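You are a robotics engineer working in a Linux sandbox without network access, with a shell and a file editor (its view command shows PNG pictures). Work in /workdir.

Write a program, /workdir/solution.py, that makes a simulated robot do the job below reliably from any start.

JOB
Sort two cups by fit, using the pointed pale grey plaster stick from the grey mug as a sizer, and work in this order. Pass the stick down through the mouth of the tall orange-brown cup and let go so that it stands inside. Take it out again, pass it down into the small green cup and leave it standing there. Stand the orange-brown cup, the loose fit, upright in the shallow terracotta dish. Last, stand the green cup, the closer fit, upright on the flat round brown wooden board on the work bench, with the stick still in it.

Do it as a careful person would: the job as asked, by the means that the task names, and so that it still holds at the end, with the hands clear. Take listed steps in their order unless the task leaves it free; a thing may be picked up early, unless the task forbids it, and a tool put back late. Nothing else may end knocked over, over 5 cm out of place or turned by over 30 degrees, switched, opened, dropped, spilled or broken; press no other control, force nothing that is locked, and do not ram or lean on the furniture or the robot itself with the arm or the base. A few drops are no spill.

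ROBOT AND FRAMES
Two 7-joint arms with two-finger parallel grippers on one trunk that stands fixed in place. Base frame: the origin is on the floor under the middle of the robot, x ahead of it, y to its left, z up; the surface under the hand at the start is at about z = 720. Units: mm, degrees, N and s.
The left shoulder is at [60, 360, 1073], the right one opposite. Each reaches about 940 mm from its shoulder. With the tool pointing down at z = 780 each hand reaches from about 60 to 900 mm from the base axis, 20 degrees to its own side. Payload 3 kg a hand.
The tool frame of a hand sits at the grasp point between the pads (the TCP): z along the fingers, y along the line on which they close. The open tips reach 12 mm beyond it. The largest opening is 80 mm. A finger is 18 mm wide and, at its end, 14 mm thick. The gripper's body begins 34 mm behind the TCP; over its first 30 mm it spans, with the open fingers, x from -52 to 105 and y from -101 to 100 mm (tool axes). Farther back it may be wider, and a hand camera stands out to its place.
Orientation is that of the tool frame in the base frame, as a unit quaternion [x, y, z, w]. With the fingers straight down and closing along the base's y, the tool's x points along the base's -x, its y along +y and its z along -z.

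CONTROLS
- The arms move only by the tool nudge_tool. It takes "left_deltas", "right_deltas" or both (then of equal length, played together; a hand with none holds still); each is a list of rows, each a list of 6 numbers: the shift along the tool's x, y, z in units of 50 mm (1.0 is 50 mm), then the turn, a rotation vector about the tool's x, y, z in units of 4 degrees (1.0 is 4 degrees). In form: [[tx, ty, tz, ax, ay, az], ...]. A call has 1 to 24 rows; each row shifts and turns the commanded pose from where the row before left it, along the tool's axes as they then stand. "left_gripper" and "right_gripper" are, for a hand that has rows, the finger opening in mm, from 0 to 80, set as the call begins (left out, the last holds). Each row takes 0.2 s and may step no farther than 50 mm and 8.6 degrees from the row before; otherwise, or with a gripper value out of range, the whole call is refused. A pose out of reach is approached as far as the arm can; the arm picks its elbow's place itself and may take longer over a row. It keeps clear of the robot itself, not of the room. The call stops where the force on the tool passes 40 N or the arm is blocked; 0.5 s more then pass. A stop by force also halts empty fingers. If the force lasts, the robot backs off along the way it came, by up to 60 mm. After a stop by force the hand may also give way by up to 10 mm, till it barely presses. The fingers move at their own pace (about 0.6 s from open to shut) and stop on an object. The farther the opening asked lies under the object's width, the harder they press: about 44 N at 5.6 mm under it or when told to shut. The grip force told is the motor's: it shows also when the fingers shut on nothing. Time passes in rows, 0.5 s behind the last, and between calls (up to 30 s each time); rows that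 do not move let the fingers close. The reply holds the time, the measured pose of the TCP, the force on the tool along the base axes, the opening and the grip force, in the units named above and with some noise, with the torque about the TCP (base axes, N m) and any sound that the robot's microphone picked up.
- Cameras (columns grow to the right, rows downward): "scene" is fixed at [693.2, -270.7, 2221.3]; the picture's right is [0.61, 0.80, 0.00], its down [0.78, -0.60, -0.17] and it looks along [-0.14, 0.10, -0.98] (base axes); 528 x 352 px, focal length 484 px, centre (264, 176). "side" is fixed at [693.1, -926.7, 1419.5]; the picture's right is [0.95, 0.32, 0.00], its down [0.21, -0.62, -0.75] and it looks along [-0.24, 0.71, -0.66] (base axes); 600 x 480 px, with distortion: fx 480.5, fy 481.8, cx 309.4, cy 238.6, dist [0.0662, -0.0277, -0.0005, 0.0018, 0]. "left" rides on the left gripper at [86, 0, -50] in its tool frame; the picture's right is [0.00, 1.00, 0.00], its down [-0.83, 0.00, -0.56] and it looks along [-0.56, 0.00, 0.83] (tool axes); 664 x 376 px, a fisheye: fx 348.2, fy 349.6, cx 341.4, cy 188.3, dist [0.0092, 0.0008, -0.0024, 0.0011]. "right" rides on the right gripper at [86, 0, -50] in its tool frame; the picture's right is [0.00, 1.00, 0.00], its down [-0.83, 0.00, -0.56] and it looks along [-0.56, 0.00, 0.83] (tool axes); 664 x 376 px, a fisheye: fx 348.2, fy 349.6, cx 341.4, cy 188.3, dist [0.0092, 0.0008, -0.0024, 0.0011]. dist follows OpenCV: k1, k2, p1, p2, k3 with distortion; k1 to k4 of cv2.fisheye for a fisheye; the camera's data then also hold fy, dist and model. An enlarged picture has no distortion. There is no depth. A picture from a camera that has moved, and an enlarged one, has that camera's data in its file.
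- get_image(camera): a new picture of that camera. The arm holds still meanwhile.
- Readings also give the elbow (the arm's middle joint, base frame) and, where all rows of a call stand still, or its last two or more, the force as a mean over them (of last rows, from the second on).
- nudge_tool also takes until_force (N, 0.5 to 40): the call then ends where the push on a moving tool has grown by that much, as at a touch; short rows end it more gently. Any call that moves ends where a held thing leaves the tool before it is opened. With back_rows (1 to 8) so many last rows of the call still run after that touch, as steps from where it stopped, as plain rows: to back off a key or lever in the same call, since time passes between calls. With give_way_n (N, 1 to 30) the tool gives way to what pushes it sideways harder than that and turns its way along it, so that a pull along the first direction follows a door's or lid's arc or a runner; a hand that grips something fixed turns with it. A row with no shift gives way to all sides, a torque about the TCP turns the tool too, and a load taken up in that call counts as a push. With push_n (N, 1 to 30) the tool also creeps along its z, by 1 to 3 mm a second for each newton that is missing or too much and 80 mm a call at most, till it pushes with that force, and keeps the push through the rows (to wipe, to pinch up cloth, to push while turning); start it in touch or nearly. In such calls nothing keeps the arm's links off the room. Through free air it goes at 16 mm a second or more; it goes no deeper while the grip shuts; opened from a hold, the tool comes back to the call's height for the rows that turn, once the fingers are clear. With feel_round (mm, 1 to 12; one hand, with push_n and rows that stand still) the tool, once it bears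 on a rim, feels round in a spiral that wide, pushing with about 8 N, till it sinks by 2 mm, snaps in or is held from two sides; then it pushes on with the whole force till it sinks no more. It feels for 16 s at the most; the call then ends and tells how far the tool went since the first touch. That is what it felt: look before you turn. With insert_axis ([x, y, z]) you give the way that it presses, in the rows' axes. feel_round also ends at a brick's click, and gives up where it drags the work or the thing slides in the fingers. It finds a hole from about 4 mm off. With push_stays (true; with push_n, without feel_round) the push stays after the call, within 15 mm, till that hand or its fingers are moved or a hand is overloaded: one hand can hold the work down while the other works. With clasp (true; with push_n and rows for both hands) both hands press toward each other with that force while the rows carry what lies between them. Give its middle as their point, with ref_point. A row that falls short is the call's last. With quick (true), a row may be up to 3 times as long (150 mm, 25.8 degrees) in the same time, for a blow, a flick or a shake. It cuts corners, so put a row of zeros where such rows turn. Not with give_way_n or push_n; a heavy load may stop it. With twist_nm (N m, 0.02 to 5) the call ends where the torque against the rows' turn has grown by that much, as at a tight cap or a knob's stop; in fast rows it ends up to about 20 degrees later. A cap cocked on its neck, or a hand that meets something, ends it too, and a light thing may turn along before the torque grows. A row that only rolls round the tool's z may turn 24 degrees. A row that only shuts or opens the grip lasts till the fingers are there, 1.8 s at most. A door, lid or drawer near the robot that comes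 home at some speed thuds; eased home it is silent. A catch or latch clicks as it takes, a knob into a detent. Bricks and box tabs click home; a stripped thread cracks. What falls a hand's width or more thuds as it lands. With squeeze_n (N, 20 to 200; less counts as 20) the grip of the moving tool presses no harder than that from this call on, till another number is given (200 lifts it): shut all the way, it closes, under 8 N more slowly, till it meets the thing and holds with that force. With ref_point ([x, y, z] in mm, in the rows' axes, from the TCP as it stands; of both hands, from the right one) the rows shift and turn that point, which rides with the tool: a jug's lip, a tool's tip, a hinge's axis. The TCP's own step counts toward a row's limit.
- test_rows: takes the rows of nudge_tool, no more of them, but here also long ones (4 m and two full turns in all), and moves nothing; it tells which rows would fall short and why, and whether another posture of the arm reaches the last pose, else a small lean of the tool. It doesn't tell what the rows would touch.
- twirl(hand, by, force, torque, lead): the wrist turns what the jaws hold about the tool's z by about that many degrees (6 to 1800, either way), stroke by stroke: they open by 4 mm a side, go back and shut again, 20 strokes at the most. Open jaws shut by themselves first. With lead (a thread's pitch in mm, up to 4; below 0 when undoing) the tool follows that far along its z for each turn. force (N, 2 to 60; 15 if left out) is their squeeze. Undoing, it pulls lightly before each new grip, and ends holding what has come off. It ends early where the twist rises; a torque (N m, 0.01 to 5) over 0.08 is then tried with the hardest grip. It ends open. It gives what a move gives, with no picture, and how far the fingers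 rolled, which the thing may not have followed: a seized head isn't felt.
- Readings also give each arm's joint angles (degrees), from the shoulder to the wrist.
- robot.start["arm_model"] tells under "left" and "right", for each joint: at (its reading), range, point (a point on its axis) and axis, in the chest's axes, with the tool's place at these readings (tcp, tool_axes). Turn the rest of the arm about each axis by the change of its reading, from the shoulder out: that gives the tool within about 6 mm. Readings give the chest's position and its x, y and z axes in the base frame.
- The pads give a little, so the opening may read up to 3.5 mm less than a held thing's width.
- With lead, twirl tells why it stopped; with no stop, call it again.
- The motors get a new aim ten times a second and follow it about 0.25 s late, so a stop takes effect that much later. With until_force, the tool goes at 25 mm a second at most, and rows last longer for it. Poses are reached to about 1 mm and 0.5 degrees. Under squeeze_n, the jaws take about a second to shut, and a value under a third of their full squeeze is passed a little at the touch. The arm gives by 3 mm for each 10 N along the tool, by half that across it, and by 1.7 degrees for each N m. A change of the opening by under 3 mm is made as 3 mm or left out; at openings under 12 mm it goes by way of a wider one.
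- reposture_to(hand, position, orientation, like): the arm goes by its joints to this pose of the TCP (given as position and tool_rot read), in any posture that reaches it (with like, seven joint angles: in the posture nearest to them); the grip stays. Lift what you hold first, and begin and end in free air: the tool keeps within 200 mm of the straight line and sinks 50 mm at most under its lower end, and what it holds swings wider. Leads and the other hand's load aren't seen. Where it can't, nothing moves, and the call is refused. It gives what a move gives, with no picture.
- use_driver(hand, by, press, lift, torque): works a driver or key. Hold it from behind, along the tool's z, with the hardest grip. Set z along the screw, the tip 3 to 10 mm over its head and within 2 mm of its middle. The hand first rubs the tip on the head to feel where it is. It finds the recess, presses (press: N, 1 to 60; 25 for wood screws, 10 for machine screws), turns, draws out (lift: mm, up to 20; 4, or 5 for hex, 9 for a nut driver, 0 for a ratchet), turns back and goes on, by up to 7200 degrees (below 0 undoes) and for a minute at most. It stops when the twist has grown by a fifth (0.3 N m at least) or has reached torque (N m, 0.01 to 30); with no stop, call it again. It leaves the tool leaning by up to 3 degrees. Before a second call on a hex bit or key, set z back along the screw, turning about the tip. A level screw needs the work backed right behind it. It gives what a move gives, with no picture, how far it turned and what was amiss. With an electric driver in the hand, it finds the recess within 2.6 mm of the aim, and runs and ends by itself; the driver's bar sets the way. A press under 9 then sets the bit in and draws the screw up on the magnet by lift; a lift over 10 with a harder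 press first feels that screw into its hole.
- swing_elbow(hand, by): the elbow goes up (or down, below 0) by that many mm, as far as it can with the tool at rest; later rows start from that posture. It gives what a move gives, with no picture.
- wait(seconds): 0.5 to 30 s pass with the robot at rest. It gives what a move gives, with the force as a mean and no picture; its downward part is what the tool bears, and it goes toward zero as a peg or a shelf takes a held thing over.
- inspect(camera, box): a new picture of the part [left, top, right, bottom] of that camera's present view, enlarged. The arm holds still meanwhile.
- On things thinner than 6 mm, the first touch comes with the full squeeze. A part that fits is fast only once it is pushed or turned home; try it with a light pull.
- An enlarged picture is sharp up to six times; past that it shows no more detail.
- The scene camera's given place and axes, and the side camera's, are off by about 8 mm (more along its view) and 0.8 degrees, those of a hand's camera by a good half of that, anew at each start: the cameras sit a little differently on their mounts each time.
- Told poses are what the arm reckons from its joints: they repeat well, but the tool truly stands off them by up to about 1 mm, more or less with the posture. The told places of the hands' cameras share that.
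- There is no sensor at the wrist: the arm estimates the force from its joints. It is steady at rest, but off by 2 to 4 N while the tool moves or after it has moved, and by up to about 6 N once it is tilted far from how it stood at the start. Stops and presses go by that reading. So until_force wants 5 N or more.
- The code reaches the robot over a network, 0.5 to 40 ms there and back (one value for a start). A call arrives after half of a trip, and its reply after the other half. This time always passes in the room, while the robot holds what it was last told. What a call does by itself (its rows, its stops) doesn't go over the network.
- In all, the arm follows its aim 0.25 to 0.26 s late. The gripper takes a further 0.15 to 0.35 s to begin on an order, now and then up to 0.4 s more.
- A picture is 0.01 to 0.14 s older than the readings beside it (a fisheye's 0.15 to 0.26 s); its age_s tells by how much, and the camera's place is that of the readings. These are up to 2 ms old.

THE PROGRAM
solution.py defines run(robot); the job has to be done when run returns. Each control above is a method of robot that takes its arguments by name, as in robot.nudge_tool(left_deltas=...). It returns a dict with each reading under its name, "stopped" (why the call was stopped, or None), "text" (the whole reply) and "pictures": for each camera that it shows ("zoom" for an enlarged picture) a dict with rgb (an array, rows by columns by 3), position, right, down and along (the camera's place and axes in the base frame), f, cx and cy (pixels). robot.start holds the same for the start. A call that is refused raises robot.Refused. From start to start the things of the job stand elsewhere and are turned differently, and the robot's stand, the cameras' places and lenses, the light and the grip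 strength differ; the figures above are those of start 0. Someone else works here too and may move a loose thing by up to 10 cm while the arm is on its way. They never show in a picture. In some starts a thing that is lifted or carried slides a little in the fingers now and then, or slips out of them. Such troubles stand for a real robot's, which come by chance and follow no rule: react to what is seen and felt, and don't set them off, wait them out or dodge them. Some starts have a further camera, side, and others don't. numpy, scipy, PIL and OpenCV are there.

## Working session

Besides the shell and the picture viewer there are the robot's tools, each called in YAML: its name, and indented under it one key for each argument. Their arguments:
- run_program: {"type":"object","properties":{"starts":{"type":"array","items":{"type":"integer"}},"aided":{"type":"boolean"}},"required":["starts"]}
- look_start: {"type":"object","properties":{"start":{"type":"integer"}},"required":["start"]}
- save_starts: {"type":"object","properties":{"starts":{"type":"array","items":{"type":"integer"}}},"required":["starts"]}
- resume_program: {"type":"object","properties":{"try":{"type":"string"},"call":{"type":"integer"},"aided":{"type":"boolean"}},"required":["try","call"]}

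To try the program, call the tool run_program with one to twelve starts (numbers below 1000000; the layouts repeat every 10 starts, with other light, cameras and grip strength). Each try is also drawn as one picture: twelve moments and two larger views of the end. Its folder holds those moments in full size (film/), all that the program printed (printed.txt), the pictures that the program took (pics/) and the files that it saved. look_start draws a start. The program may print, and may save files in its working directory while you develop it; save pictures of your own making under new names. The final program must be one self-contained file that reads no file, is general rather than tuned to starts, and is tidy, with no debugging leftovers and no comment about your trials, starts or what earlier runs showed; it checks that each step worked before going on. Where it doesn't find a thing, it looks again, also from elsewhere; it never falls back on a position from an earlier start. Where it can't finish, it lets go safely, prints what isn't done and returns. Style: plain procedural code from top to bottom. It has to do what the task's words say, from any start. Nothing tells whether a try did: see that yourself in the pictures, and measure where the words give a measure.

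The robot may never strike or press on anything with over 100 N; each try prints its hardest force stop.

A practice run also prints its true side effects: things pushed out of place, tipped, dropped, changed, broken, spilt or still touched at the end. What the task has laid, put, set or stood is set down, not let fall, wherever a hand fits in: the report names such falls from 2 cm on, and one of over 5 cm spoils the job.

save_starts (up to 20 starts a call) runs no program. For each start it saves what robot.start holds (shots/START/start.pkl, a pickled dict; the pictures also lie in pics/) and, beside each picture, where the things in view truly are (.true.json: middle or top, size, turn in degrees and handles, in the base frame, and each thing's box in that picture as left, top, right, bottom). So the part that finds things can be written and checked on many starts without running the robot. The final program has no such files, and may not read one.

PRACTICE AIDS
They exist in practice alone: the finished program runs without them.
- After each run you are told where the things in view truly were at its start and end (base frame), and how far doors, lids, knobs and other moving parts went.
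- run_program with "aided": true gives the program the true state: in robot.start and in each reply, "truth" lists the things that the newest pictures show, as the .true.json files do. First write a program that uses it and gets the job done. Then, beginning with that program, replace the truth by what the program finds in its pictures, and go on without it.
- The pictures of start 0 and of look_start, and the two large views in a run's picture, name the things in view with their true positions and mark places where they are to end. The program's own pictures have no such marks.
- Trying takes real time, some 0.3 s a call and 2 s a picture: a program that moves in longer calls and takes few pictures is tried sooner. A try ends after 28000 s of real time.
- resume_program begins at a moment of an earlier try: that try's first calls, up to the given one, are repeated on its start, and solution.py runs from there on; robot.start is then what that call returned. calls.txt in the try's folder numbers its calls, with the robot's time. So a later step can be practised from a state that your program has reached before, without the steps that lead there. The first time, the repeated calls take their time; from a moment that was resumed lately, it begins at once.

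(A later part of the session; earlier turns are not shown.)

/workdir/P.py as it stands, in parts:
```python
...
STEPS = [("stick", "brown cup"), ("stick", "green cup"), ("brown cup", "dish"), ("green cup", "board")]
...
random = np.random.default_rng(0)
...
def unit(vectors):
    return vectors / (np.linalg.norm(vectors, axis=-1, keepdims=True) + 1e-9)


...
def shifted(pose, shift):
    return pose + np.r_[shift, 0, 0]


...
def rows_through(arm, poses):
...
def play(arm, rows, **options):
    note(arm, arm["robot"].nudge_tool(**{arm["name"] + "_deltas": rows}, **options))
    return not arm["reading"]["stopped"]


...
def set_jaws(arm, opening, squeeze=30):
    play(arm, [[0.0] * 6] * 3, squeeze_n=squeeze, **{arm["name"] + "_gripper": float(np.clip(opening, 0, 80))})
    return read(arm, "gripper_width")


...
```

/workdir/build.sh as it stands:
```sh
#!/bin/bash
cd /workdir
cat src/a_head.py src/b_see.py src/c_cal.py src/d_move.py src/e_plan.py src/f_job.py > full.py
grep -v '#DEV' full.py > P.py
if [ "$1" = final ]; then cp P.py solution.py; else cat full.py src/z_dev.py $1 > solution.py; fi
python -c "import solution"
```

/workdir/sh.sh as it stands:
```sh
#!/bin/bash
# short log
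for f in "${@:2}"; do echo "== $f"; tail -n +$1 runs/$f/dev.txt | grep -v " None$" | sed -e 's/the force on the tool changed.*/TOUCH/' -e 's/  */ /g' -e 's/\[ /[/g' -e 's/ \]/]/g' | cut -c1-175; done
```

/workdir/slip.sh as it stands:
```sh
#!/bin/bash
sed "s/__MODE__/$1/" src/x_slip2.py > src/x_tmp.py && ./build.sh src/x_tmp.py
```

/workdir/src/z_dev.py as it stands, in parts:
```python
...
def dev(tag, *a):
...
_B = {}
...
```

```bash
cd /workdir && cat src/z_dev.py src/x_slip2.py src/x_slip1.py v1.py; ls runs | tail -20
```

```text
import pickle, time
np.set_printoptions(suppress=True, linewidth=200, precision=1)
MOST_MOVES = 16
_LOG = []; _PICS = []; _TRUTH = {}; _T = [0]
_NM = {'plaster stopper':'stick','brown bisque cup':'brown cup','green cup':'green cup','terracotta dish':'dish','round bat':'board','grey mug':'mug'}
_view_of = view_of
def view_of(picture, mount, grey):
    v = _view_of(picture, mount, grey); v['id'] = picture.get('id'); v['mount'] = mount; v['grey'] = grey; return v
_photograph = photograph
def photograph(arm):
    p = _photograph(arm); p['id'] = len(_PICS); p['truth'] = dict(_TRUTH)
    _PICS.append(dict(p)); return p
def dev(tag, *a):
    out = [f'{_T[0]:.0f}s c{_Robot.n}', tag]
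    if a and isinstance(a[-1], list) and a[-1] and isinstance(a[-1][0], dict):
        name, place, score, views = a
        _LOG.append(dict(tag=tag, name=name, place=place, score=score, views=[(v['id'], v['mount'], v['grey']) for v in views], bench={k: v.copy() for k, v in _B.items()}))
        out += [f'#{len(_LOG)-1}', name, place[:3].round(1), f'lean {lean(place):.0f}@{bearing(place[3:]):.0f}' if lean(place) > 1 else '', f'{score:.2f}']
        t = _TRUTH.get(name)
        if t: out += ['err', (place[:3] + place[3:] * height(name) / 2 - t['centre'] + [19 * (name == 'mug'), 0, 0]).round(1), f"tilt {t.get('tilt')}" if t.get('tilt') else '']
    else:
        for x in a:
            if isinstance(x, dict): out += [x['name'], x['pose'].round(1), 'w', read(x, 'gripper_width'), read(x, 'grip_force'), 'F', read(x, 'contact_force'), (x['reading']['stopped'] or '')[-170:][:90].split('hand): ')[-1][:45]]
            elif isinstance(x, Grip): out.append(tuple(x))
            elif isinstance(x, tuple): out += [tuple(x[0]), x[1]]
            else: out.append(x)
    print(*out, flush=True)
_B = {}
_update = update
def update(bench, name, place):
    global _B
    _B = bench; return _update(bench, name, place)
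class _Robot:
    n = 0
    def __init__(s, r): s.r = r; s.start = r.start; s.Refused = r.Refused
    def __getattr__(s, k):
        def f(**kw):
            x = getattr(s.r, k)(**kw); _Robot.n += 1; _T[0] = x.get('time_s', _T[0])
            if k == 'get_image':
                _TRUTH.clear()
                for t in x.get('truth', []):
                    if t['name'] in _NM: _TRUTH[_NM[t['name']]] = t
            return x
        return f
_run = run
def run(robot):
    import sys, io
    real = sys.stdout; sys.stdout = open('dev.txt', 'w')
    try: _run(_Robot(robot))
    finally:
        sys.stdout.close(); sys.stdout = real
        print(*open('dev.txt').readlines()[-1:], end='')
        for p in _PICS: p['rgb'] = cv2.imencode('.png', p['rgb'])[1] if p['rgb'].ndim == 3 else p['rgb']
        pickle.dump((_LOG, _PICS), open('log.pkl', 'wb'))

MODE, NDROP, SALT, LOW, HIGH = __MODE__
MOST_MOVES = 12
if MODE == 'stick': STEPS[:] = STEPS[:2]
if MODE == 'brown cup': STEPS[:] = [STEPS[0], STEPS[2]]
if MODE == 'green cup': STEPS[:] = [STEPS[0], STEPS[1], STEPS[3]]
_work = work
def work(arms, bench, done):
    if MODE != 'stick': done.add(STEPS[0])
    _work(arms, bench, done)
_carry = carry; _n = [0]; _rs = None; _ok = [True]
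_let_go = let_go
def let_go(arm, bench, opening):
    if _ok[0] is None: _ok[0] = False
    _let_go(arm, bench, opening)
_unf = unfinished; _last = [None]
def unfinished(bench, done):
    if _last[0] != len(done): _ok[0] = True
    _last[0] = len(done)
    return _unf(bench, done)
def carry(arm, path):
    global _rs
    if _rs is None: _rs = np.random.default_rng(int(abs(np.array(arm['robot'].start['pictures']['left']['rgb'][:50], float)).sum()) + SALT)
    if len(path) == 2 and list(arm['load'])[0] == MODE and _n[0] < NDROP and _ok[0]:
        _n[0] += 1; _ok[0] = None
        poses = np.vstack([between(arm['pose'], path[0], 18, 4.25), between(path[0], path[1], 18, 4.25)])
        k = max(1, int(_rs.uniform(LOW, HIGH) * len(poses)) - 3)
        for j in range(0, k, 24):
            if not play(arm, rows_through(arm, poses[j:min(k, j + 24)])): dev('REAL SLIP', arm); return False
        play(arm, rows_through(arm, poses[k:k + 4]), **{arm['name'] + '_gripper': arm['width'] + 5})
        dev('DROP', k, len(poses), arm); set_jaws(arm, arm['width'] + 5); arm['width'] = arm['width'] - 1e-3
        return False
    return _carry(arm, path)

STEPS[:] = STEPS[:2]; MOST_MOVES = 18
_carry = carry; _n = [0]; _rs = None
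def carry(arm, path):
    global _rs
    if _rs is None: _rs = np.random.default_rng(int(abs(arm['pose']).sum() * 1000))
    if len(path) == 2 and 'stick' in arm['load'] and apart(arm['pose'], _B['brown cup']) < 10 and arm['pose'][2] < 830 and _n[0] < 6:
        _n[0] += 1
        up = _rs.uniform(35, 108); goal = shifted(arm['pose'], np.r_[_rs.normal(0, 3, 2), up])
        if not _carry(arm, [goal]): return False
        if _n[0] % 3 == 0: dev('held check'); look_past_load(arm, TOP_GRIP)
        play(arm, [[*_rs.normal(0, 0.08, 2), -0.05, 0, 0, 0]] * 4, **{arm['name'] + '_gripper': 45})
        dev('DROP', round(up)); arm['width'] = -9
        return False
    return _carry(arm, path)
import sys,dev,P,numpy as np,cv2
ims=[]
for spec in sys.argv[1:]:
    run,ks=spec.split(':'); L,view=dev.load('runs/'+run)
    for k in ks.split(','):
        e=L[int(k)]
        for s in e['views'][:2]:
            p,v=view(s); im=p['rgb'][:,:,::-1].copy(); im=(im*(0.6+0.4*v['free'][...,None])).astype(np.uint8)
            dev.draw(im,v,e['name'],e['place']); cv2.putText(im,f"{run} #{k} {e['tag']} {e['score']:.2f}",(5,15),0,0.5,(255,255,255),1); ims.append(im)
dev.sheet(ims,2)
021_start24
021_start26
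021_start28
021_start29
022_start31
022_start33
022_start36
022_start38
023_start31
023_start33
023_start36
023_start38
024_start30
024_start32
024_start35
024_start39
025_start30
025_start34
025_start35
025_start39
```

```bash
cd /workdir && ./sh.sh 12 025_start35 025_start39 | head -150
```

```text
== 025_start35
87s c58 confirm #7 brown cup [560.2 -291. 720.] 0.65 err [-0.8 -0. 0.] 
92s c62 take brown cup True (90, (0, 36, 0), 0, 28, 7, 0.0, 0) [552.1 -255.9 810. 12.9 0.] right [552.9 -256.1 809.5 12.9 -0.] w 27.9 0.1 F [3.1, 0.8, 0.5] 
94s c63 shut brown cup right [552.7 -257.2 810.2 13.1 0.] w 7.1 32.1 F [1.4, 0.5, 0.6] 
98s c66 DROP 9 15 right [566.9 -404.9 868.4 13. 0.] w 12.1 0.4 F [1.0, 2.7, 0.7] 
112s c79 neighbour 0.23 #8 brown cup [537.6 -501.1 727.] 0.26 err [-32.4 -17.1 12.] tilt 89
112s c79 locate #9 dish [578.2 -471.7 720.] 0.63 err [-0.8 1.3 0.] 
118s c85 locate #10 brown cup [566.7 -433.7 767.5] lean 91@-87 0.46 err [-0.9 1.4 2.7] tilt 89
128s c91 locate #11 brown cup [570.9 -534.5 766.4] lean 90@91 0.42 err [-0.4 -1.5 2.2] tilt 89
133s c95 plan brown cup None right (30, (0, 0, -7), -90, 80, 75, 0.0, 0) [570.1 -504.5 773.3 -88.5 0.2]
141s c100 confirm tipped #12 brown cup [570.9 -534.5 766.4] lean 90@91 0.47 err [-0.4 -1.5 2.2] tilt 89
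147s c104 take brown cup True (30, (0, 0, -7), -90, 80, 75, 0.0, 0) [570.1 -504.5 773.3 -88.5 0.2] right [570.5 -504.6 772.6 -88.7 0.4] w 79.7 0.1 F [0.5, 2.9, 1.3] 
148s c105 shut brown cup right [570.1 -505. 772.8 -88.7 0.4] w 74.7 29.9 F [0.6, 2.9, 1.3] 
163s c114 lower [560.6 -291.2 768.4 0. -0.8] right [560.6 -291.2 766.5 -0.2 -0.7] w 74.7 29.3 F [0.9, 0.9, -0.7] TOUCH
177s c126 locate #13 dish [578. -471.7 720.] 0.64 err [-1. 1.3 0.] 
184s c132 locate #14 brown cup [489.5 -291.4 757.7] lean 89@0 0.66 err [-1.5 0.6 0.4] tilt 90
184s c134 plan brown cup dish right (90, (0, 36, 0), 35, 28, 7, 4.375, 0) [579.4 -255.3 758.9 0.1 -54.2]
193s c139 confirm tipped #15 brown cup [489.5 -291.4 757.7] lean 89@0 0.66 err [-1.5 0.6 0.4] tilt 90
199s c143 take brown cup True (90, (0, 36, 0), 35, 28, 7, 4.375, 0) [579.4 -255.3 758.9 0.1 -54.2] right [579.2 -254.2 758.7 -0.2 -54.] w 28.2 0.2 F [-1.0, -0.2, 2.2] 
201s c144 shut brown cup right [579.3 -254.6 760. 0.1 -54.1] w 6.5 35.3 F [-0.2, -1.7, 5.1] 
209s c149 confirm #16 dish [578.8 -472.9 720.] 0.51 err [-0.2 0.1 0.] 
215s c153 lower [575.5 -436.3 816.9 2.8 35.1] right [575.2 -436.4 820.7 2.7 35.1] w 6.2 33.6 F [1.8, 4.2, -0.3] TOUCH
230s c165 locate #17 brown cup [588.4 -469.5 727.] 0.51 err [-0.6 -0.5 0.] 
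236s c171 locate #18 brown cup [588.4 -469.2 727.] 0.51 err [-0.6 -0.2 0.] 
Done: the brown cup stands in the dish, the green cup with the stick on the board.
== 025_start39
84s c58 neighbour 0.32 #7 mug [709.7 15.9 720.] 0.32 err [79.7 65.9 0.] 
84s c58 confirm #8 brown cup [567.4 -162.8 720.] 0.64 err [-0.6 -0.8 0.] 
90s c62 take brown cup True (90, (0, -36, 0), 0, 28, 7, 0.0, 0) [583.3 -195.1 810. 26.2 0.] right [583.3 -194.4 809.9 26.2 -0.] w 28.1 0.0 F [-0.2, 0.8, -0.7] 
92s c63 shut brown cup right [582.9 -194.6 810.3 26.2 -0.4] w 5.2 35.0 F [-0.5, -0.2, 0.0] 
95s c66 DROP 7 15 right [605.7 -312.9 867.6 26.2 -0.1] w 10.1 0.0 F [-0.3, -0.5, -2.9] 
109s c79 neighbour 0.12 #9 brown cup [607.9 -164.9 720.] 0.24 err [-5.1 -16.9 11.] tilt 90
109s c79 locate #10 dish [603. -347.9 720.] 0.64 err [-1. -0.9 0.] 
115s c85 neighbour 0.32 #11 mug [651.1 -8.8 720.] 0.32 err [21.1 41.2 0.] 
115s c85 locate #12 brown cup [608. -199. 756.7] lean 89@86 0.64 err [-1.3 -2.1 -0.1] tilt 90
123s c91 locate #13 brown cup [608.2 -198.6 758.5] lean 90@86 0.66 err [-1.1 -1.7 0.8] tilt 90
129s c98 plan brown cup None right (45, (0, 0, -7), 90, 80, 75, 1.5, 0) [611.6 -153.7 765.8 85.7 0.3]
136s c103 neighbour 0.30 #14 mug [610.6 74. 720.] 0.29 err [-19.4 124. 0.] 
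136s c103 confirm tipped #15 brown cup [608.2 -198.6 758.5] lean 90@86 0.76 err [-1.1 -1.7 0.8] tilt 90
142s c107 take brown cup True (45, (0, 0, -7), 90, 80, 75, 1.5, 0) [611.6 -153.7 765.8 85.7 0.3] right [611.8 -153.8 765.4 86. 0.6] w 79.8 0.1 F [-1.0, -1.3, -2.4] 
144s c108 shut brown cup right [611.7 -154. 764.9 86. 0.6] w 73.9 30.0 F [-0.8, -1.8, -2.4] 
163s c118 lower [589.7 -165.8 768.3 180. 1.3] right [590.4 -166.3 765.2 180.1 1.3] w 73.9 29.6 F [-0.1, -2.3, -0.8] TOUCH
179s c130 locate #16 dish [603. -347.9 720.] 0.63 err [-1. -0.9 0.] 
186s c136 locate #17 brown cup [634.5 -168.1 757.7] lean 89@179 0.64 err [0.5 -1.7 1.4] tilt 89
186s c138 plan brown cup dish right (90, (0, -36, 0), 35, 28, 7, 4.375, 0) [544.9 -131.3 758.9 179.4 -54.2]
196s c143 confirm tipped #18 brown cup [634.5 -168.1 757.7] lean 89@179 0.68 err [0.5 -1.7 1.4] tilt 89
202s c147 take brown cup True (90, (0, -36, 0), 35, 28, 7, 4.375, 0) [544.9 -131.3 758.9 179.4 -54.2] right [544.3 -131.2 759.4 179.7 -54.1] w 28.1 0.0 F [-0.5, -0.7, -1.7] 
204s c148 shut brown cup right [544.5 -130.9 759.6 179.6 -54.3] w 6.3 33.8 F [-0.7, -0.7, -0.3] 
206s c150 carry failed right [544.9 -130.8 875.3 179.6 -54.4] w 0.0 0.1 F [-2.3, -3.2, -1.6] the held thing left the tool; the commanded p
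222s c162 neighbour 0.10 #19 brown cup [525.6 -150.1 720.] 0.69 err [-0.4 -2.1 0.] 
222s c162 locate #20 dish [602.8 -348. 720.] 0.64 err [-1.2 -1. 0.] 
229s c168 locate #21 brown cup [525.6 -149.7 720.] 0.69 err [-0.4 -1.7 0.] 
229s c170 plan brown cup dish right (90, (0, -36, 0), 0, 28, 7, 0.0, 0) [559.5 -137.8 810. 109.3 0.]
240s c175 confirm #22 brown cup [525.5 -149.7 720.] 0.66 err [-0.5 -1.7 0.] 
245s c179 take brown cup True (90, (0, -36, 0), 0, 28, 7, 0.0, 0) [559.5 -137.8 810. 109.3 0.] right [559.3 -137.2 809.8 109. 0.] w 27.9 0.0 F [-1.2, -2.1, 0.1] 
247s c180 shut brown cup right [559.1 -137.2 809.9 109. -0.1] w 5.5 36.8 F [-1.0, -2.2, 0.7] 
253s c185 confirm #23 dish [603. -348.1 720.] 0.55 err [-1. -1.1 0.] 
260s c189 lower [636.8 -337.3 817.1 106.3 -0.1] right [637.6 -336.9 817.4 106.3 -0.3] w 5.5 37.3 F [-0.2, -1.8, -4.1] TOUCH
273s c201 locate #24 brown cup [603.6 -347.6 727.] 0.54 err [-1.4 -0.6 0.] 
278s c206 locate #25 brown cup [603.6 -347.6 727.] 0.55 err [-1.4 -0.6 0.] 
Done: the brown cup stands in the dish, the green cup with the stick on the board.
```

```bash
cd /workdir && ./slip.sh "'green cup', 3, 0, 0.3, 1.0" && echo built
```

```text
built
```

run_program:
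  starts: [40,41,42,43]
  aided: true

```text
start 40: the program ran to its end; ended at 307 s after 221 calls; force stops 0; side effects: none; picture: runs/026_start40/film.png
truly, at the start (base frame, mm): plaster stopper middle [530.0, -100.0, 782.0], turned -90.0 degrees; brown bisque cup middle [483.0, -214.0, 769.0], turned -173.0 degrees; green cup middle [431.0, -9.0, 751.0], turned -175.0 degrees; terracotta dish middle [563.0, -469.0, 740.0], turned 7.0 degrees; round bat middle [573.0, 216.0, 724.0], turned 97.0 degrees; rubber kidney rib middle [729.0, -332.0, 723.0], turned -110.0 degrees; wooden modeling stick middle [695.0, -490.0, 724.0], turned -85.0 degrees; banding wheel head middle [830.0, -520.0, 796.0], turned to -0.0 degrees (shut 0.0, open 360.0); wooden rib middle [723.0, -199.0, 723.0], turned -78.0 degrees
truly, at the end (base frame, mm): plaster stopper middle [579.0, 230.0, 791.0], turned -123.0 degrees; brown bisque cup middle [483.0, -214.0, 769.0], turned -173.0 degrees; green cup middle [582.0, 229.0, 760.0], turned -156.0 degrees; terracotta dish middle [563.0, -469.0, 740.0], turned 7.0 degrees; round bat middle [582.0, 230.0, 724.0], turned 96.0 degrees
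truly, parts that move: banding wheel head turns from 0 (shut) to 360 (open) degrees: -0 at the start, -0 to -0 on the way, -0 at the end; wheel speed knob turns from 0 (shut) to 200 (open) degrees: 0 at the start, 0 to 0 on the way, 0 at the end; wheel direction switch turns from 14 (shut) to -14 (open) degrees: 14 at the start, 14 to 14 on the way, 14 at the end; wheel power switch turns from 14 (shut) to -14 (open) degrees: 14 at the start, 14 to 14 on the way, 14 at the end; mister trigger turns from 0 (shut) to 20 (open) degrees: -0 at the start, -0 to -0 on the way, -0 at the end
Done: the brown cup stands in the dish, the green cup with the stick on the board.

start 41: the program ran to its end; ended at 261 s after 182 calls; force stops 0; side effects: none; picture: runs/026_start41/film.png
truly, at the start (base frame, mm): plaster stopper middle [580.0, -50.0, 782.0], turned -90.0 degrees; brown bisque cup middle [513.0, -188.0, 769.0], turned -178.0 degrees; green cup middle [596.0, 62.0, 751.0], turned -171.0 degrees; terracotta dish middle [557.0, -526.0, 740.0], turned -126.0 degrees; round bat middle [657.0, 201.0, 724.0], turned -89.0 degrees; grey mug middle [599.0, -50.0, 749.0], turned 0.0 degrees; wooden modeling stick middle [745.0, -440.0, 724.0], turned -85.0 degrees; rubber kidney rib middle [779.0, -282.0, 723.0], turned -110.0 degrees; water pail middle [828.0, 358.0, 907.0], turned -90.0 degrees; wooden rib middle [773.0, -149.0, 723.0], turned -78.0 degrees; throwing sponge middle [780.0, -40.0, 732.0]
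truly, at the end (base frame, mm): plaster stopper middle [652.0, 205.0, 792.0], turned -75.0 degrees; brown bisque cup middle [513.0, -188.0, 769.0], turned -178.0 degrees; green cup middle [655.0, 199.0, 760.0], turned -153.0 degrees; terracotta dish middle [557.0, -526.0, 740.0], turned -126.0 degrees; round bat middle [657.0, 201.0, 724.0], turned -89.0 degrees
truly, parts that move: wheel speed knob turns from 0 (shut) to 200 (open) degrees: 0 at the start, 0 to 0 on the way, 0 at the end; wheel direction switch turns from 14 (shut) to -14 (open) degrees: 14 at the start, 14 to 14 on the way, 14 at the end; wheel power switch turns from 14 (shut) to -14 (open) degrees: 14 at the start, 14 to 14 on the way, 14 at the end; banding wheel head turns from 0 (shut) to 360 (open) degrees: -0 at the start, -0 to -0 on the way, -0 at the end; mister trigger turns from 0 (shut) to 20 (open) degrees: -0 at the start, -0 to -0 on the way, -0 at the end
Done: the brown cup stands in the dish, the green cup with the stick on the board.

start 42: the program ran to its end; ended at 248 s after 180 calls; force stops 0; side effects: none; picture: runs/026_start42/film.png
truly, at the start (base frame, mm): plaster stopper middle [630.0, -100.0, 782.0], turned -90.0 degrees; brown bisque cup middle [572.0, -296.0, 769.0], turned -82.0 degrees; green cup middle [642.0, -17.0, 751.0], turned 141.0 degrees; terracotta dish middle [632.0, -578.0, 740.0], turned 8.0 degrees; round bat middle [607.0, 241.0, 724.0], turned -33.0 degrees; grey mug middle [649.0, -100.0, 749.0], turned 0.0 degrees
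truly, at the end (base frame, mm): plaster stopper middle [612.0, 241.0, 792.0], turned -120.0 degrees; brown bisque cup middle [572.0, -296.0, 769.0], turned -82.0 degrees; green cup middle [606.0, 240.0, 760.0], turned 129.0 degrees; terracotta dish middle [632.0, -578.0, 740.0], turned 8.0 degrees; round bat middle [607.0, 241.0, 724.0], turned -33.0 degrees
truly, parts that move: wheel speed knob turns from 0 (shut) to 200 (open) degrees: 0 at the start, 0 to 0 on the way, 0 at the end; wheel direction switch turns from 14 (shut) to -14 (open) degrees: 14 at the start, 14 to 14 on the way, 14 at the end; wheel power switch turns from 14 (shut) to -14 (open) degrees: 14 at the start, 14 to 14 on the way, 14 at the end; banding wheel head turns from 0 (shut) to 360 (open) degrees: -0 at the start, -0 to -0 on the way, -0 at the end
Done: the brown cup stands in the dish, the green cup with the stick on the board.

start 43: the program ran to its end; ended at 257 s after 182 calls; force stops 0; side effects: none; picture: runs/026_start43/film.png
truly, at the start (base frame, mm): plaster stopper middle [580.0, -50.0, 782.0], turned -90.0 degrees; brown bisque cup middle [592.0, -197.0, 769.0], turned -83.0 degrees; green cup middle [480.0, 46.0, 751.0], turned 80.0 degrees; terracotta dish middle [562.0, -465.0, 740.0], turned 155.0 degrees; round bat middle [635.0, 306.0, 724.0], turned 83.0 degrees; water pail middle [828.0, 358.0, 907.0], turned -90.0 degrees; grey mug middle [599.0, -50.0, 749.0], turned 0.0 degrees; rubber kidney rib middle [779.0, -282.0, 723.0], turned -110.0 degrees; wooden modeling stick middle [745.0, -440.0, 724.0], turned -85.0 degrees
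truly, at the end (base frame, mm): plaster stopper middle [642.0, 303.0, 792.0], turned -83.0 degrees; brown bisque cup middle [592.0, -197.0, 769.0], turned -83.0 degrees; green cup middle [635.0, 306.0, 760.0], turned 97.0 degrees; terracotta dish middle [562.0, -465.0, 740.0], turned 155.0 degrees; round bat middle [635.0, 306.0, 724.0], turned 83.0 degrees
truly, parts that move: wheel speed knob turns from 0 (shut) to 200 (open) degrees: 0 at the start, 0 to 0 on the way, 0 at the end; wheel direction switch turns from 14 (shut) to -14 (open) degrees: 14 at the start, 14 to 14 on the way, 14 at the end; wheel power switch turns from 14 (shut) to -14 (open) degrees: 14 at the start, 14 to 14 on the way, 14 at the end; banding wheel head turns from 0 (shut) to 360 (open) degrees: -0 at the start, -0 to -0 on the way, -0 at the end; mister trigger turns from 0 (shut) to 20 (open) degrees: -0 at the start, -0 to -0 on the way, -0 at the end
Done: the brown cup stands in the dish, the green cup with the stick on the board.
```

```bash
cd /workdir && ./sh.sh 22 026_start40 026_start41 026_start42 026_start43 | cut -c1-160
```

```text
== 026_start40
150s c103 take green cup True (48, (0, 0, -3), -56, 68, 49, 0, 0) [429.2 -9.2 769.7 -169.8 -56.] left [429.4 -8.4 769.1 -169.9 -56.1] w 68.0 0.1 F [0.5, -0.8, -
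152s c104 shut green cup left [428.9 -8.9 769.2 -169.8 -56.1] w 48.8 29.7 F [0.6, -1.4, -0.2] 
156s c107 DROP 9 17 left [533.7 156.1 796.1 -170.6 -55.8] w 53.8 0.0 F [0.1, -0.3, 0.4] 
173s c120 neighbour 0.11 #13 green cup [506.8 119.2 720.] 0.54 err [0.8 0.2 0.] 
173s c120 locate #14 board [574.2 216.5 720.] 0.62 err [1.2 0.5 0.5] 
179s c126 locate #15 green cup [507. 119.6 720.] 0.58 err [1. 0.6 0.] 
185s c131 locate #16 stick [506.5 104.9 727.2] lean 17@84 0.69 err [-0.7 -0.8 -1.2] tilt 16
185s c133 plan green cup board left (48, (0, 0, -3), -56, 68, 49, 0, 0) [504.6 118.9 769.7 -163.3 -56.]
196s c138 confirm #17 green cup [506.9 119. 720.] 0.49 err [0.9 -0. 0.] 
203s c142 take green cup True (48, (0, 0, -3), -56, 68, 49, 0, 0) [504.6 118.2 769.7 -163.3 -56.] left [505.2 118.8 769.5 -163.6 -56.2] w 67.9 0.0 F [0.5, -0.4,
205s c143 shut green cup left [505.3 118.8 769.5 -163.6 -56.2] w 47.9 30.4 F [1.0, -0.5, 1.0] 
208s c146 carry failed left [549. 182.2 797.1 -168. -56.1] w 40.0 0.0 F [1.1, -0.5, 0.0] the held thing left the tool; the commanded p
223s c158 neighbour 0.03 #18 green cup [511.9 134.4 720.] 0.53 err [0.9 0.4 0.] 
223s c158 locate #19 board [583.2 230.6 720.] 0.62 err [1.2 0.6 0.5] 
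230s c164 locate #20 green cup [512. 134.4 720.] 0.59 err [1. 0.4 0.] 
236s c170 locate #21 stick [514.3 124. 727.] lean 13@124 0.62 err [-0.9 -0.3 -0.5] tilt 17
236s c172 plan green cup board left (48, (0, 0, -3), -56, 68, 49, 0, 0) [509.7 133.6 769.7 -161.5 -56.]
247s c177 confirm #22 green cup [512. 134.3 720.] 0.59 err [1. 0.3 0.] 
253s c181 take green cup True (48, (0, 0, -3), -56, 68, 49, 0, 0) [509.7 133.5 769.7 -161.5 -56.] left [509.8 134. 770.4 -161.6 -56.1] w 68.0 0.1 F [0.7, -0.4, 
255s c182 shut green cup left [509.8 134. 770.4 -161. -56.] w 47.9 29.6 F [1.1, -0.4, 0.4] 
259s c187 confirm #23 board [582.3 229.5 720.] 0.58 err [0.3 -0.5 0.5] 
264s c191 lower [580.1 229.5 779.4 -168.9 -56.] left [581.1 229. 779.7 -168.8 -56.] w 47.9 30.2 F [1.0, 0.0, -0.1] TOUCH
280s c203 locate #24 green cup [582.7 229.7 729.] 0.60 err [0.7 0.7 0.] 
286s c209 locate #25 stick [590.5 220.9 736.1] lean 15@141 0.67 err [0.2 0.1 -0.8] tilt 17
301s c217 locate #26 brown cup [483.7 -213.3 720.] 0.68 err [0.7 0.7 0.] 
Done: the brown cup stands in the dish, the green cup with the stick on the board.
== 026_start41
154s c103 take green cup True (48, (0, 0, -3), -56, 68, 49, 0, 0) [593.5 62.3 769.7 -194.1 -56.] left [592.4 62.2 769.8 -194. -55.9] w 68.0 0.0 F [-0.4, -0.6, 1
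156s c104 shut green cup left [592.4 62.3 769.8 -194. -55.9] w 48.6 29.6 F [-0.1, -0.3, 0.9] 
159s c107 DROP 6 11 left [647.7 184.9 796.2 -190.6 -56.] w 53.8 0.0 F [-0.1, -2.5, 0.4] 
176s c120 neighbour 0.28 #13 green cup [644.8 186. 729.] 0.60 err [-0.2 -0. 0.] 
176s c120 locate #14 board [656.9 201.2 720.] 0.63 err [-0.1 0.2 0.5] 
183s c126 locate #15 green cup [645. 185.9 729.] 0.59 err [0. -0.1 0.] 
188s c131 locate #16 stick [643.1 175.7 736.] lean 14@96 0.62 err [-0.3 -1.7 -1.7] tilt 10
188s c133 plan green cup board left (48, (0, 0, -3), -62, 68, 49, 0.5, 0) [642.4 185.5 778.4 -171.6 -62.]
200s c138 confirm #17 green cup [644.8 185.6 729.] 0.42 err [-0.2 -0.4 0.] 
207s c142 take green cup True (48, (0, 0, -3), -62, 68, 49, 0.5, 0) [642.2 185.2 778.4 -171.6 -62.] left [642.5 185. 778.2 -171.5 -61.9] w 67.6 0.1 F [-0.1, -1.
209s c143 shut green cup left [642.9 184.6 778.3 -171.5 -61.7] w 47.9 26.7 F [-0.6, -1.6, 2.2] 
212s c148 confirm #18 board [655. 199.4 720.] 0.53 err [-2. -1.6 0.5] 
217s c152 lower [653.2 198.4 778.3 -169.9 -61.7] left [653. 198.6 778.1 -169.8 -61.7] w 47.9 25.9 F [0.8, -0.9, 2.0] TOUCH
233s c164 locate #19 green cup [655.6 199.5 729.] 0.60 err [0.6 0.5 0.] 
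239s c170 locate #20 stick [655.4 187.2 736.2] lean 16@101 0.63 err [0.4 -2.7 -2.] tilt 10
254s c178 locate #21 brown cup [512.8 -188.3 720.] 0.72 err [-0.2 -0.3 0.] 
Done: the brown cup stands in the dish, the green cup with the stick on the board.
== 026_start42
140s c100 take green cup True (48, (0, 0, -3), -56, 68, 49, 0, 0) [639.9 -15.1 769.7 135.6 -56.] right [640.6 -15.4 769.8 135.5 -56.1] w 67.8 0.1 F [-3.4, 0.2, 
142s c101 shut green cup right [640.6 -15.2 769.9 135.6 -56.] w 48.9 27.1 F [-3.1, 0.7, 1.4] 
145s c104 DROP 5 17 right [623.6 104.8 795.7 148.3 -56.2] w 54.0 0.1 F [-3.3, -2.0, 1.6] 
166s c118 neighbour 0.17 #13 green cup [631.7 64.4 720.] 0.53 err [-0.3 1.4 0.] 
166s c118 locate #14 board [606.9 241.2 720.] 0.66 err [-0.1 0.2 0.5] 
173s c124 locate #15 green cup [631.8 63.8 720.] 0.52 err [-0.2 0.8 0.] 
178s c129 locate #16 stick [631.8 56.1 726.5] lean 7@15 0.67 err [0.9 -2.1 -0.9] tilt 9
178s c131 plan green cup board left (48, (0, 0, -3), -56, 68, 49, 0, 0) [629.4 63. 769.7 -162.4 -56.]
189s c136 confirm #17 green cup [632.2 63.1 720.] 0.45 err [0.2 0.1 0.] 
195s c140 take green cup True (48, (0, 0, -3), -56, 68, 49, 0, 0) [629.8 62.4 769.7 -162.4 -56.] left [630.4 62.1 770. -162.4 -56.] w 68.1 0.0 F [-4.2, -1.4, 0.
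197s c141 shut green cup left [630.6 62.2 770.2 -162.5 -56.4] w 48.9 26.8 F [-2.3, 0.3, -0.6] 
202s c146 confirm #18 board [606.3 240. 720.] 0.54 err [-0.7 -1. 0.5] 
207s c150 lower [604.7 239.1 779.2 -167.3 -56.4] left [605. 239.2 779.1 -167.2 -56.4] w 48.9 26.9 F [-3.2, 0.5, -0.4] TOUCH
223s c162 locate #19 green cup [606.2 240.2 729.] 0.50 err [0.2 0.2 0.] 
229s c168 locate #20 stick [601.8 234.2 735.9] lean 12@25 0.66 err [0.3 -1.8 -1.4] tilt 10
242s c176 locate #21 brown cup [571.8 -295.6 720.] 0.70 err [-0.2 0.4 0.] 
Done: the brown cup stands in the dish, the green cup with the stick on the board.
== 026_start43
151s c103 take green cup True (48, (0, 0, -3), -56, 68, 49, 0, 0) [479. 45.1 769.7 -161.7 -56.] left [478.7 45. 770.1 -161.6 -55.9] w 67.9 0.1 F [-1.8, -0.6, -1
153s c104 shut green cup left [478.8 45.1 770.1 -161.6 -55.9] w 49.1 27.9 F [-1.8, -0.9, -1.7] 
158s c107 DROP 14 19 left [624.3 289.8 795.8 -170.3 -56.] w 53.8 0.1 F [-2.0, -1.5, -2.8] 
175s c120 neighbour 0.12 #13 green cup [610. 283.9 729.] 0.57 err [1. -0.1 0.] 
175s c120 locate #14 board [636.6 306. 720.] 0.62 err [1.6 0. 0.5] 
181s c126 locate #15 green cup [609.6 283.9 729.] 0.58 err [0.6 -0.1 0.] 
187s c131 locate #16 stick [609.6 279.7 735.7] lean 10@76 0.66 err [1. -0.7 -1.1] tilt 8
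187s c133 plan green cup board left (48, (0, 0, -3), -62, 68, 49, 0.5, 0) [607.1 283.2 778.4 -162.9 -62.]
199s c138 confirm #17 green cup [610. 283.6 729.] 0.50 err [1. -0.4 0.] 
205s c142 take green cup True (48, (0, 0, -3), -62, 68, 49, 0.5, 0) [607.5 282.8 778.4 -162.9 -62.] left [608.2 282.5 778.8 -162.9 -62.1] w 67.9 0.0 F [-0.7, -0
207s c143 shut green cup left [608.1 282.7 778.9 -162.8 -62.1] w 49.1 27.9 F [-1.0, -0.5, -0.4] 
210s c148 confirm #18 board [635.7 305.8 720.] 0.48 err [0.7 -0.2 0.5] 
215s c152 lower [633.7 305.1 778.9 -170.3 -62.1] left [634.1 305.4 778.6 -170.3 -62.3] w 49.1 27.7 F [0.2, -1.3, -0.1] TOUCH
232s c164 locate #19 green cup [636.4 306. 729.] 0.50 err [1.4 -0. 0.] 
238s c170 locate #20 stick [637.5 300.4 735.4] lean 6@13 0.69 err [1.3 -1.3 -0.9] tilt 8
251s c178 locate #21 brown cup [591.9 -195.8 720.] 0.69 err [-0.1 1.2 0.] 
Done: the brown cup stands in the dish, the green cup with the stick on the board.
```

```bash
cd /workdir && cat > src/x_edge.py <<'EOF'

MOST_MOVES = 14
STEPS[:] = [STEPS[0], STEPS[1], STEPS[3]]
_work = work
def work(arms, bench, done):
    done.add(STEPS[0])
    _work(arms, bench, done)
_carry = carry; _n = [0]; _rs = None
def carry(arm, path):
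    global _rs
    if _rs is None: _rs = np.random.default_rng(int(abs(np.array(arm['robot'].start['pictures']['left']['rgb'][:50], float)).sum()))
    if len(path) == 2 and list(arm['load'])[0] == 'green cup' and _n[0] < 1:
        _n[0] += 1
        b = _B['board'][:3]; d = _rs.uniform(96, 110)
        u = unit((path[0][:3] - b) * [1, 1, 0])
        spot = path[1].copy(); spot[:2] = path[1][:2] + d * u[:2]
        _carry(arm, [path[0], spot])
        play(arm, rows_through(arm, [shifted(spot, -k * _rs.uniform(0, 2) * u) for k in range(1, 4)]), **{arm['name'] + '_gripper': 62})
        dev('DROP', round(d), arm); set_jaws(arm, 62); arm['width'] = 0
        return False
    return _carry(arm, path)
EOF
./build.sh src/x_edge.py
```

```text
(no output)
```

run_program:
  starts: [44,45,46,47]
  aided: true

```text
start 44: the program ran to its end; ended at 192 s after 139 calls; force stops 0; side effects: none; picture: runs/027_start44/film.png
truly, at the start (base frame, mm): plaster stopper middle [630.0, -50.0, 782.0], turned -90.0 degrees; brown bisque cup middle [576.0, -262.0, 769.0], turned 127.0 degrees; green cup middle [666.0, 32.0, 751.0], turned -10.0 degrees; terracotta dish middle [635.0, -521.0, 740.0], turned -33.0 degrees; round bat middle [648.0, 338.0, 724.0], turned 48.0 degrees; grey mug middle [649.0, -50.0, 749.0], turned 0.0 degrees; water pail middle [878.0, 358.0, 907.0], turned -90.0 degrees
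truly, at the end (base frame, mm): plaster stopper middle [653.0, 210.0, 784.0], turned -53.0 degrees; brown bisque cup middle [576.0, -262.0, 769.0], turned 127.0 degrees; green cup middle [650.0, 226.0, 756.0], turned -5.0 degrees; terracotta dish middle [635.0, -521.0, 740.0], turned -33.0 degrees; round bat middle [648.0, 338.0, 724.0], turned 48.0 degrees
truly, parts that move: wheel speed knob turns from 0 (shut) to 200 (open) degrees: 0 at the start, 0 to 0 on the way, 0 at the end; wheel direction switch turns from 14 (shut) to -14 (open) degrees: 14 at the start, 14 to 14 on the way, 14 at the end; wheel power switch turns from 14 (shut) to -14 (open) degrees: 14 at the start, 14 to 14 on the way, 14 at the end; banding wheel head turns from 0 (shut) to 360 (open) degrees: -0 at the start, -0 to -0 on the way, -0 at the end
Not done: standing the green cup on the board.

start 45: the program ran to its end; ended at 260 s after 183 calls; force stops 0; side effects: green cup was let fall 4 cm into its place; picture: runs/027_start45/film.png
truly, at the start (base frame, mm): plaster stopper middle [580.0, -50.0, 782.0], turned -90.0 degrees; brown bisque cup middle [561.0, -291.0, 769.0], turned 41.0 degrees; green cup middle [500.0, -26.0, 751.0], turned -94.0 degrees; terracotta dish middle [579.0, -472.0, 740.0], turned 97.0 degrees; round bat middle [679.0, 167.0, 724.0], turned 120.0 degrees; water pail middle [828.0, 358.0, 907.0], turned -90.0 degrees; grey mug middle [599.0, -50.0, 749.0], turned 0.0 degrees; throwing sponge middle [780.0, -40.0, 732.0]; small porcelain lump middle [900.0, 101.0, 750.0]; wooden rib middle [773.0, -149.0, 723.0], turned -78.0 degrees
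truly, at the end (base frame, mm): plaster stopper middle [586.0, 74.0, 785.0], turned -142.0 degrees; brown bisque cup middle [561.0, -291.0, 769.0], turned 41.0 degrees; green cup middle [599.0, 80.0, 755.0], turned -99.0 degrees; terracotta dish middle [579.0, -472.0, 740.0], turned 97.0 degrees; round bat middle [679.0, 167.0, 724.0], turned 120.0 degrees
truly, parts that move: wheel speed knob turns from 0 (shut) to 200 (open) degrees: 0 at the start, 0 to 0 on the way, 0 at the end; wheel direction switch turns from 14 (shut) to -14 (open) degrees: 14 at the start, 14 to 14 on the way, 14 at the end; wheel power switch turns from 14 (shut) to -14 (open) degrees: 14 at the start, 14 to 14 on the way, 14 at the end; banding wheel head turns from 0 (shut) to 360 (open) degrees: -0 at the start, -0 to -0 on the way, -0 at the end; mister trigger turns from 0 (shut) to 20 (open) degrees: -0 at the start, -0 to -0 on the way, -0 at the end
Not done: standing the green cup on the board.

start 46: the program ran to its end; ended at 197 s after 138 calls; force stops 0; side effects: none; picture: runs/027_start46/film.png
truly, at the start (base frame, mm): plaster stopper middle [580.0, -50.0, 782.0], turned -90.0 degrees; brown bisque cup middle [624.0, -203.0, 769.0], turned -77.0 degrees; green cup middle [699.0, -4.0, 751.0], turned 140.0 degrees; terracotta dish middle [601.0, -487.0, 740.0], turned -3.0 degrees; round bat middle [612.0, 304.0, 724.0], turned -30.0 degrees; grey mug middle [599.0, -50.0, 749.0], turned 0.0 degrees; water pail middle [829.0, 358.0, 907.0], turned -90.0 degrees; throwing sponge middle [780.0, -40.0, 732.0]
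truly, at the end (base frame, mm): plaster stopper middle [645.0, 185.0, 784.0], turned -67.0 degrees; brown bisque cup middle [624.0, -203.0, 769.0], turned -77.0 degrees; green cup middle [641.0, 197.0, 756.0], turned 129.0 degrees; terracotta dish middle [601.0, -487.0, 740.0], turned -3.0 degrees; round bat middle [612.0, 304.0, 724.0], turned -30.0 degrees
truly, parts that move: wheel speed knob turns from 0 (shut) to 200 (open) degrees: 0 at the start, 0 to 0 on the way, 0 at the end; wheel direction switch turns from 14 (shut) to -14 (open) degrees: 14 at the start, 14 to 14 on the way, 14 at the end; wheel power switch turns from 14 (shut) to -14 (open) degrees: 14 at the start, 14 to 14 on the way, 14 at the end; banding wheel head turns from 0 (shut) to 360 (open) degrees: -0 at the start, -0 to -0 on the way, -0 at the end; mister trigger turns from 0 (shut) to 20 (open) degrees: -0 at the start, -0 to -0 on the way, -0 at the end
Not done: standing the green cup on the board.

start 47: the program ran to its end; ended at 189 s after 139 calls; force stops 0; side effects: none; picture: runs/027_start47/film.png
truly, at the start (base frame, mm): plaster stopper middle [580.0, 0.0, 782.0], turned -90.0 degrees; brown bisque cup middle [505.0, -209.0, 769.0], turned -31.0 degrees; green cup middle [612.0, 132.0, 751.0], turned -48.0 degrees; terracotta dish middle [554.0, -420.0, 740.0], turned -42.0 degrees; round bat middle [624.0, 337.0, 724.0], turned 75.0 degrees; water pail middle [828.0, 408.0, 907.0], turned -90.0 degrees; grey mug middle [599.0, 0.0, 749.0], turned 0.0 degrees; throwing sponge middle [780.0, 10.0, 732.0]; small porcelain lump middle [900.0, 151.0, 750.0]; wooden modeling stick middle [745.0, -390.0, 724.0], turned -85.0 degrees
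truly, at the end (base frame, mm): plaster stopper middle [611.0, 208.0, 785.0], turned -115.0 degrees; brown bisque cup middle [505.0, -209.0, 769.0], turned -31.0 degrees; green cup middle [613.0, 224.0, 756.0], turned -72.0 degrees; terracotta dish middle [554.0, -420.0, 740.0], turned -42.0 degrees; round bat middle [624.0, 337.0, 724.0], turned 74.0 degrees
truly, parts that move: wheel speed knob turns from 0 (shut) to 200 (open) degrees: 0 at the start, 0 to 0 on the way, 0 at the end; wheel direction switch turns from 14 (shut) to -14 (open) degrees: 14 at the start, 14 to 14 on the way, 14 at the end; wheel power switch turns from 14 (shut) to -14 (open) degrees: 14 at the start, 14 to 14 on the way, 14 at the end; banding wheel head turns from 0 (shut) to 360 (open) degrees: -0 at the start, -0 to -0 on the way, -0 at the end; mister trigger turns from 0 (shut) to 20 (open) degrees: -0 at the start, -0 to -0 on the way, -0 at the end
Not done: standing the green cup on the board.
```

```bash
cd /workdir && ./sh.sh 24 027_start44 027_start45 027_start46 027_start47 | cut -c1-160; for s in 44 45 46 47; do tail -3 runs/027_start$s/dev.txt; done
```

```text
== 027_start44
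154s c108 DROP 105 left [651. 235.4 796.4 -197.4 -56.1] w 61.7 0.2 F [1.5, -2.4, 1.3] 
171s c121 neighbour 0.24 #13 green cup [650.4 227.4 720.] 0.41 err [0.4 1.4 -5.] tilt 16
171s c121 locate #14 board [649.4 337.2 720.] 0.62 err [1.4 -0.8 0.5] 
178s c127 locate #15 green cup [650.3 234.1 726.2] lean 16@-87 0.53 err [0.9 -0.6 -0.1] tilt 16
184s c133 locate #16 stick [647.4 242.3 731.1] lean 29@-80 0.38 err [-1.1 5.2 -4.1] tilt 13
Stopped: the hands find no way to take the green cup.
Not done: standing the stick in the green cup.
Not done: standing the green cup on the board.
== 027_start45
152s c108 DROP 99 left [610.1 98. 811.4 -172.6 -55.8] w 61.8 0.2 F [-2.9, -0.9, -2.1] 
168s c121 neighbour 0.19 #13 green cup [597.4 81.2 720.] 0.37 err [-1.6 1.2 -4.] tilt 13
168s c121 locate #14 board [678.9 168.7 720.] 0.59 err [-0.1 1.7 0.5] 
175s c127 locate #15 green cup [602. 86. 724.6] lean 12@-131 0.46 err [-1.2 1.2 -0.1] tilt 13
183s c133 locate #16 stick [584. 73.5 720.] 0.28 err [-2. -0.5 -9.] tilt 8
202s c147 hunt #17 stick [820.1 -512.6 763.5] lean 112@-58 0.29 err [261.4 -630.9 -42.3] tilt 8
224s c163 hunt #18 stick [585.7 84.3 720.5] lean 7@-109 0.31 err [-2.4 4. -8.9] tilt 8
249s c179 hunt #19 stick [490.1 -761.5 723.8] lean 66@66 0.30 err [-74.9 -789. -38.] tilt 8
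Stopped: the stick is nowhere to be seen.
Not done: standing the stick in the green cup.
Not done: standing the green cup on the board.
== 027_start46
148s c105 DROP 108 right [636.8 201.2 796. 175.1 -55.9] w 62.0 0.5 F [1.7, -0.7, 1.7] 
171s c120 locate #13 board [611.7 304.1 720.] 0.57 err [-0.3 0.1 0.5] 
179s c126 locate #14 green cup [638. 205.8 726.3] lean 17@-75 0.49 err [-0.7 0.2 0.] tilt 17
187s c132 locate #15 stick [626.3 210.3 731.2] lean 32@-51 0.39 err [-0. 2.5 -5.2] tilt 27
Stopped: the hands find no way to take the green cup.
Not done: standing the stick in the green cup.
Not done: standing the green cup on the board.
== 027_start47
147s c104 shut green cup left [610.3 131.3 769.1 -147.6 -56.] w 48.3 30.1 F [-1.1, -0.9, 0.7] 
151s c108 DROP 106 left [615.6 235.3 796.6 -167.7 -56.] w 62.6 0.2 F [0.2, -1.0, 1.7] 
168s c121 neighbour 0.19 #14 green cup [612.6 225.9 720.] 0.43 err [-0.4 1.9 -5.] tilt 15
168s c121 locate #15 board [623.8 336.7 720.] 0.59 err [-0.2 -0.3 0.5] 
174s c127 locate #16 green cup [613. 232.3 725.6] lean 15@-95 0.50 err [-0.6 0.5 -0.4] tilt 15
181s c133 locate #17 stick [623.9 216.4 721.2] lean 16@-131 0.36 err [2.8 -3.4 -10.] tilt 17
Stopped: the hands find no way to take the green cup.
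Not done: standing the stick in the green cup.
Not done: standing the green cup on the board.
Stopped: the hands find no way to take the green cup.
Not done: standing the stick in the green cup.
Not done: standing the green cup on the board.
Stopped: the stick is nowhere to be seen.
Not done: standing the stick in the green cup.
Not done: standing the green cup on the board.
Stopped: the hands find no way to take the green cup.
Not done: standing the stick in the green cup.
Not done: standing the green cup on the board.
Stopped: the hands find no way to take the green cup.
Not done: standing the stick in the green cup.
Not done: standing the green cup on the board.
```

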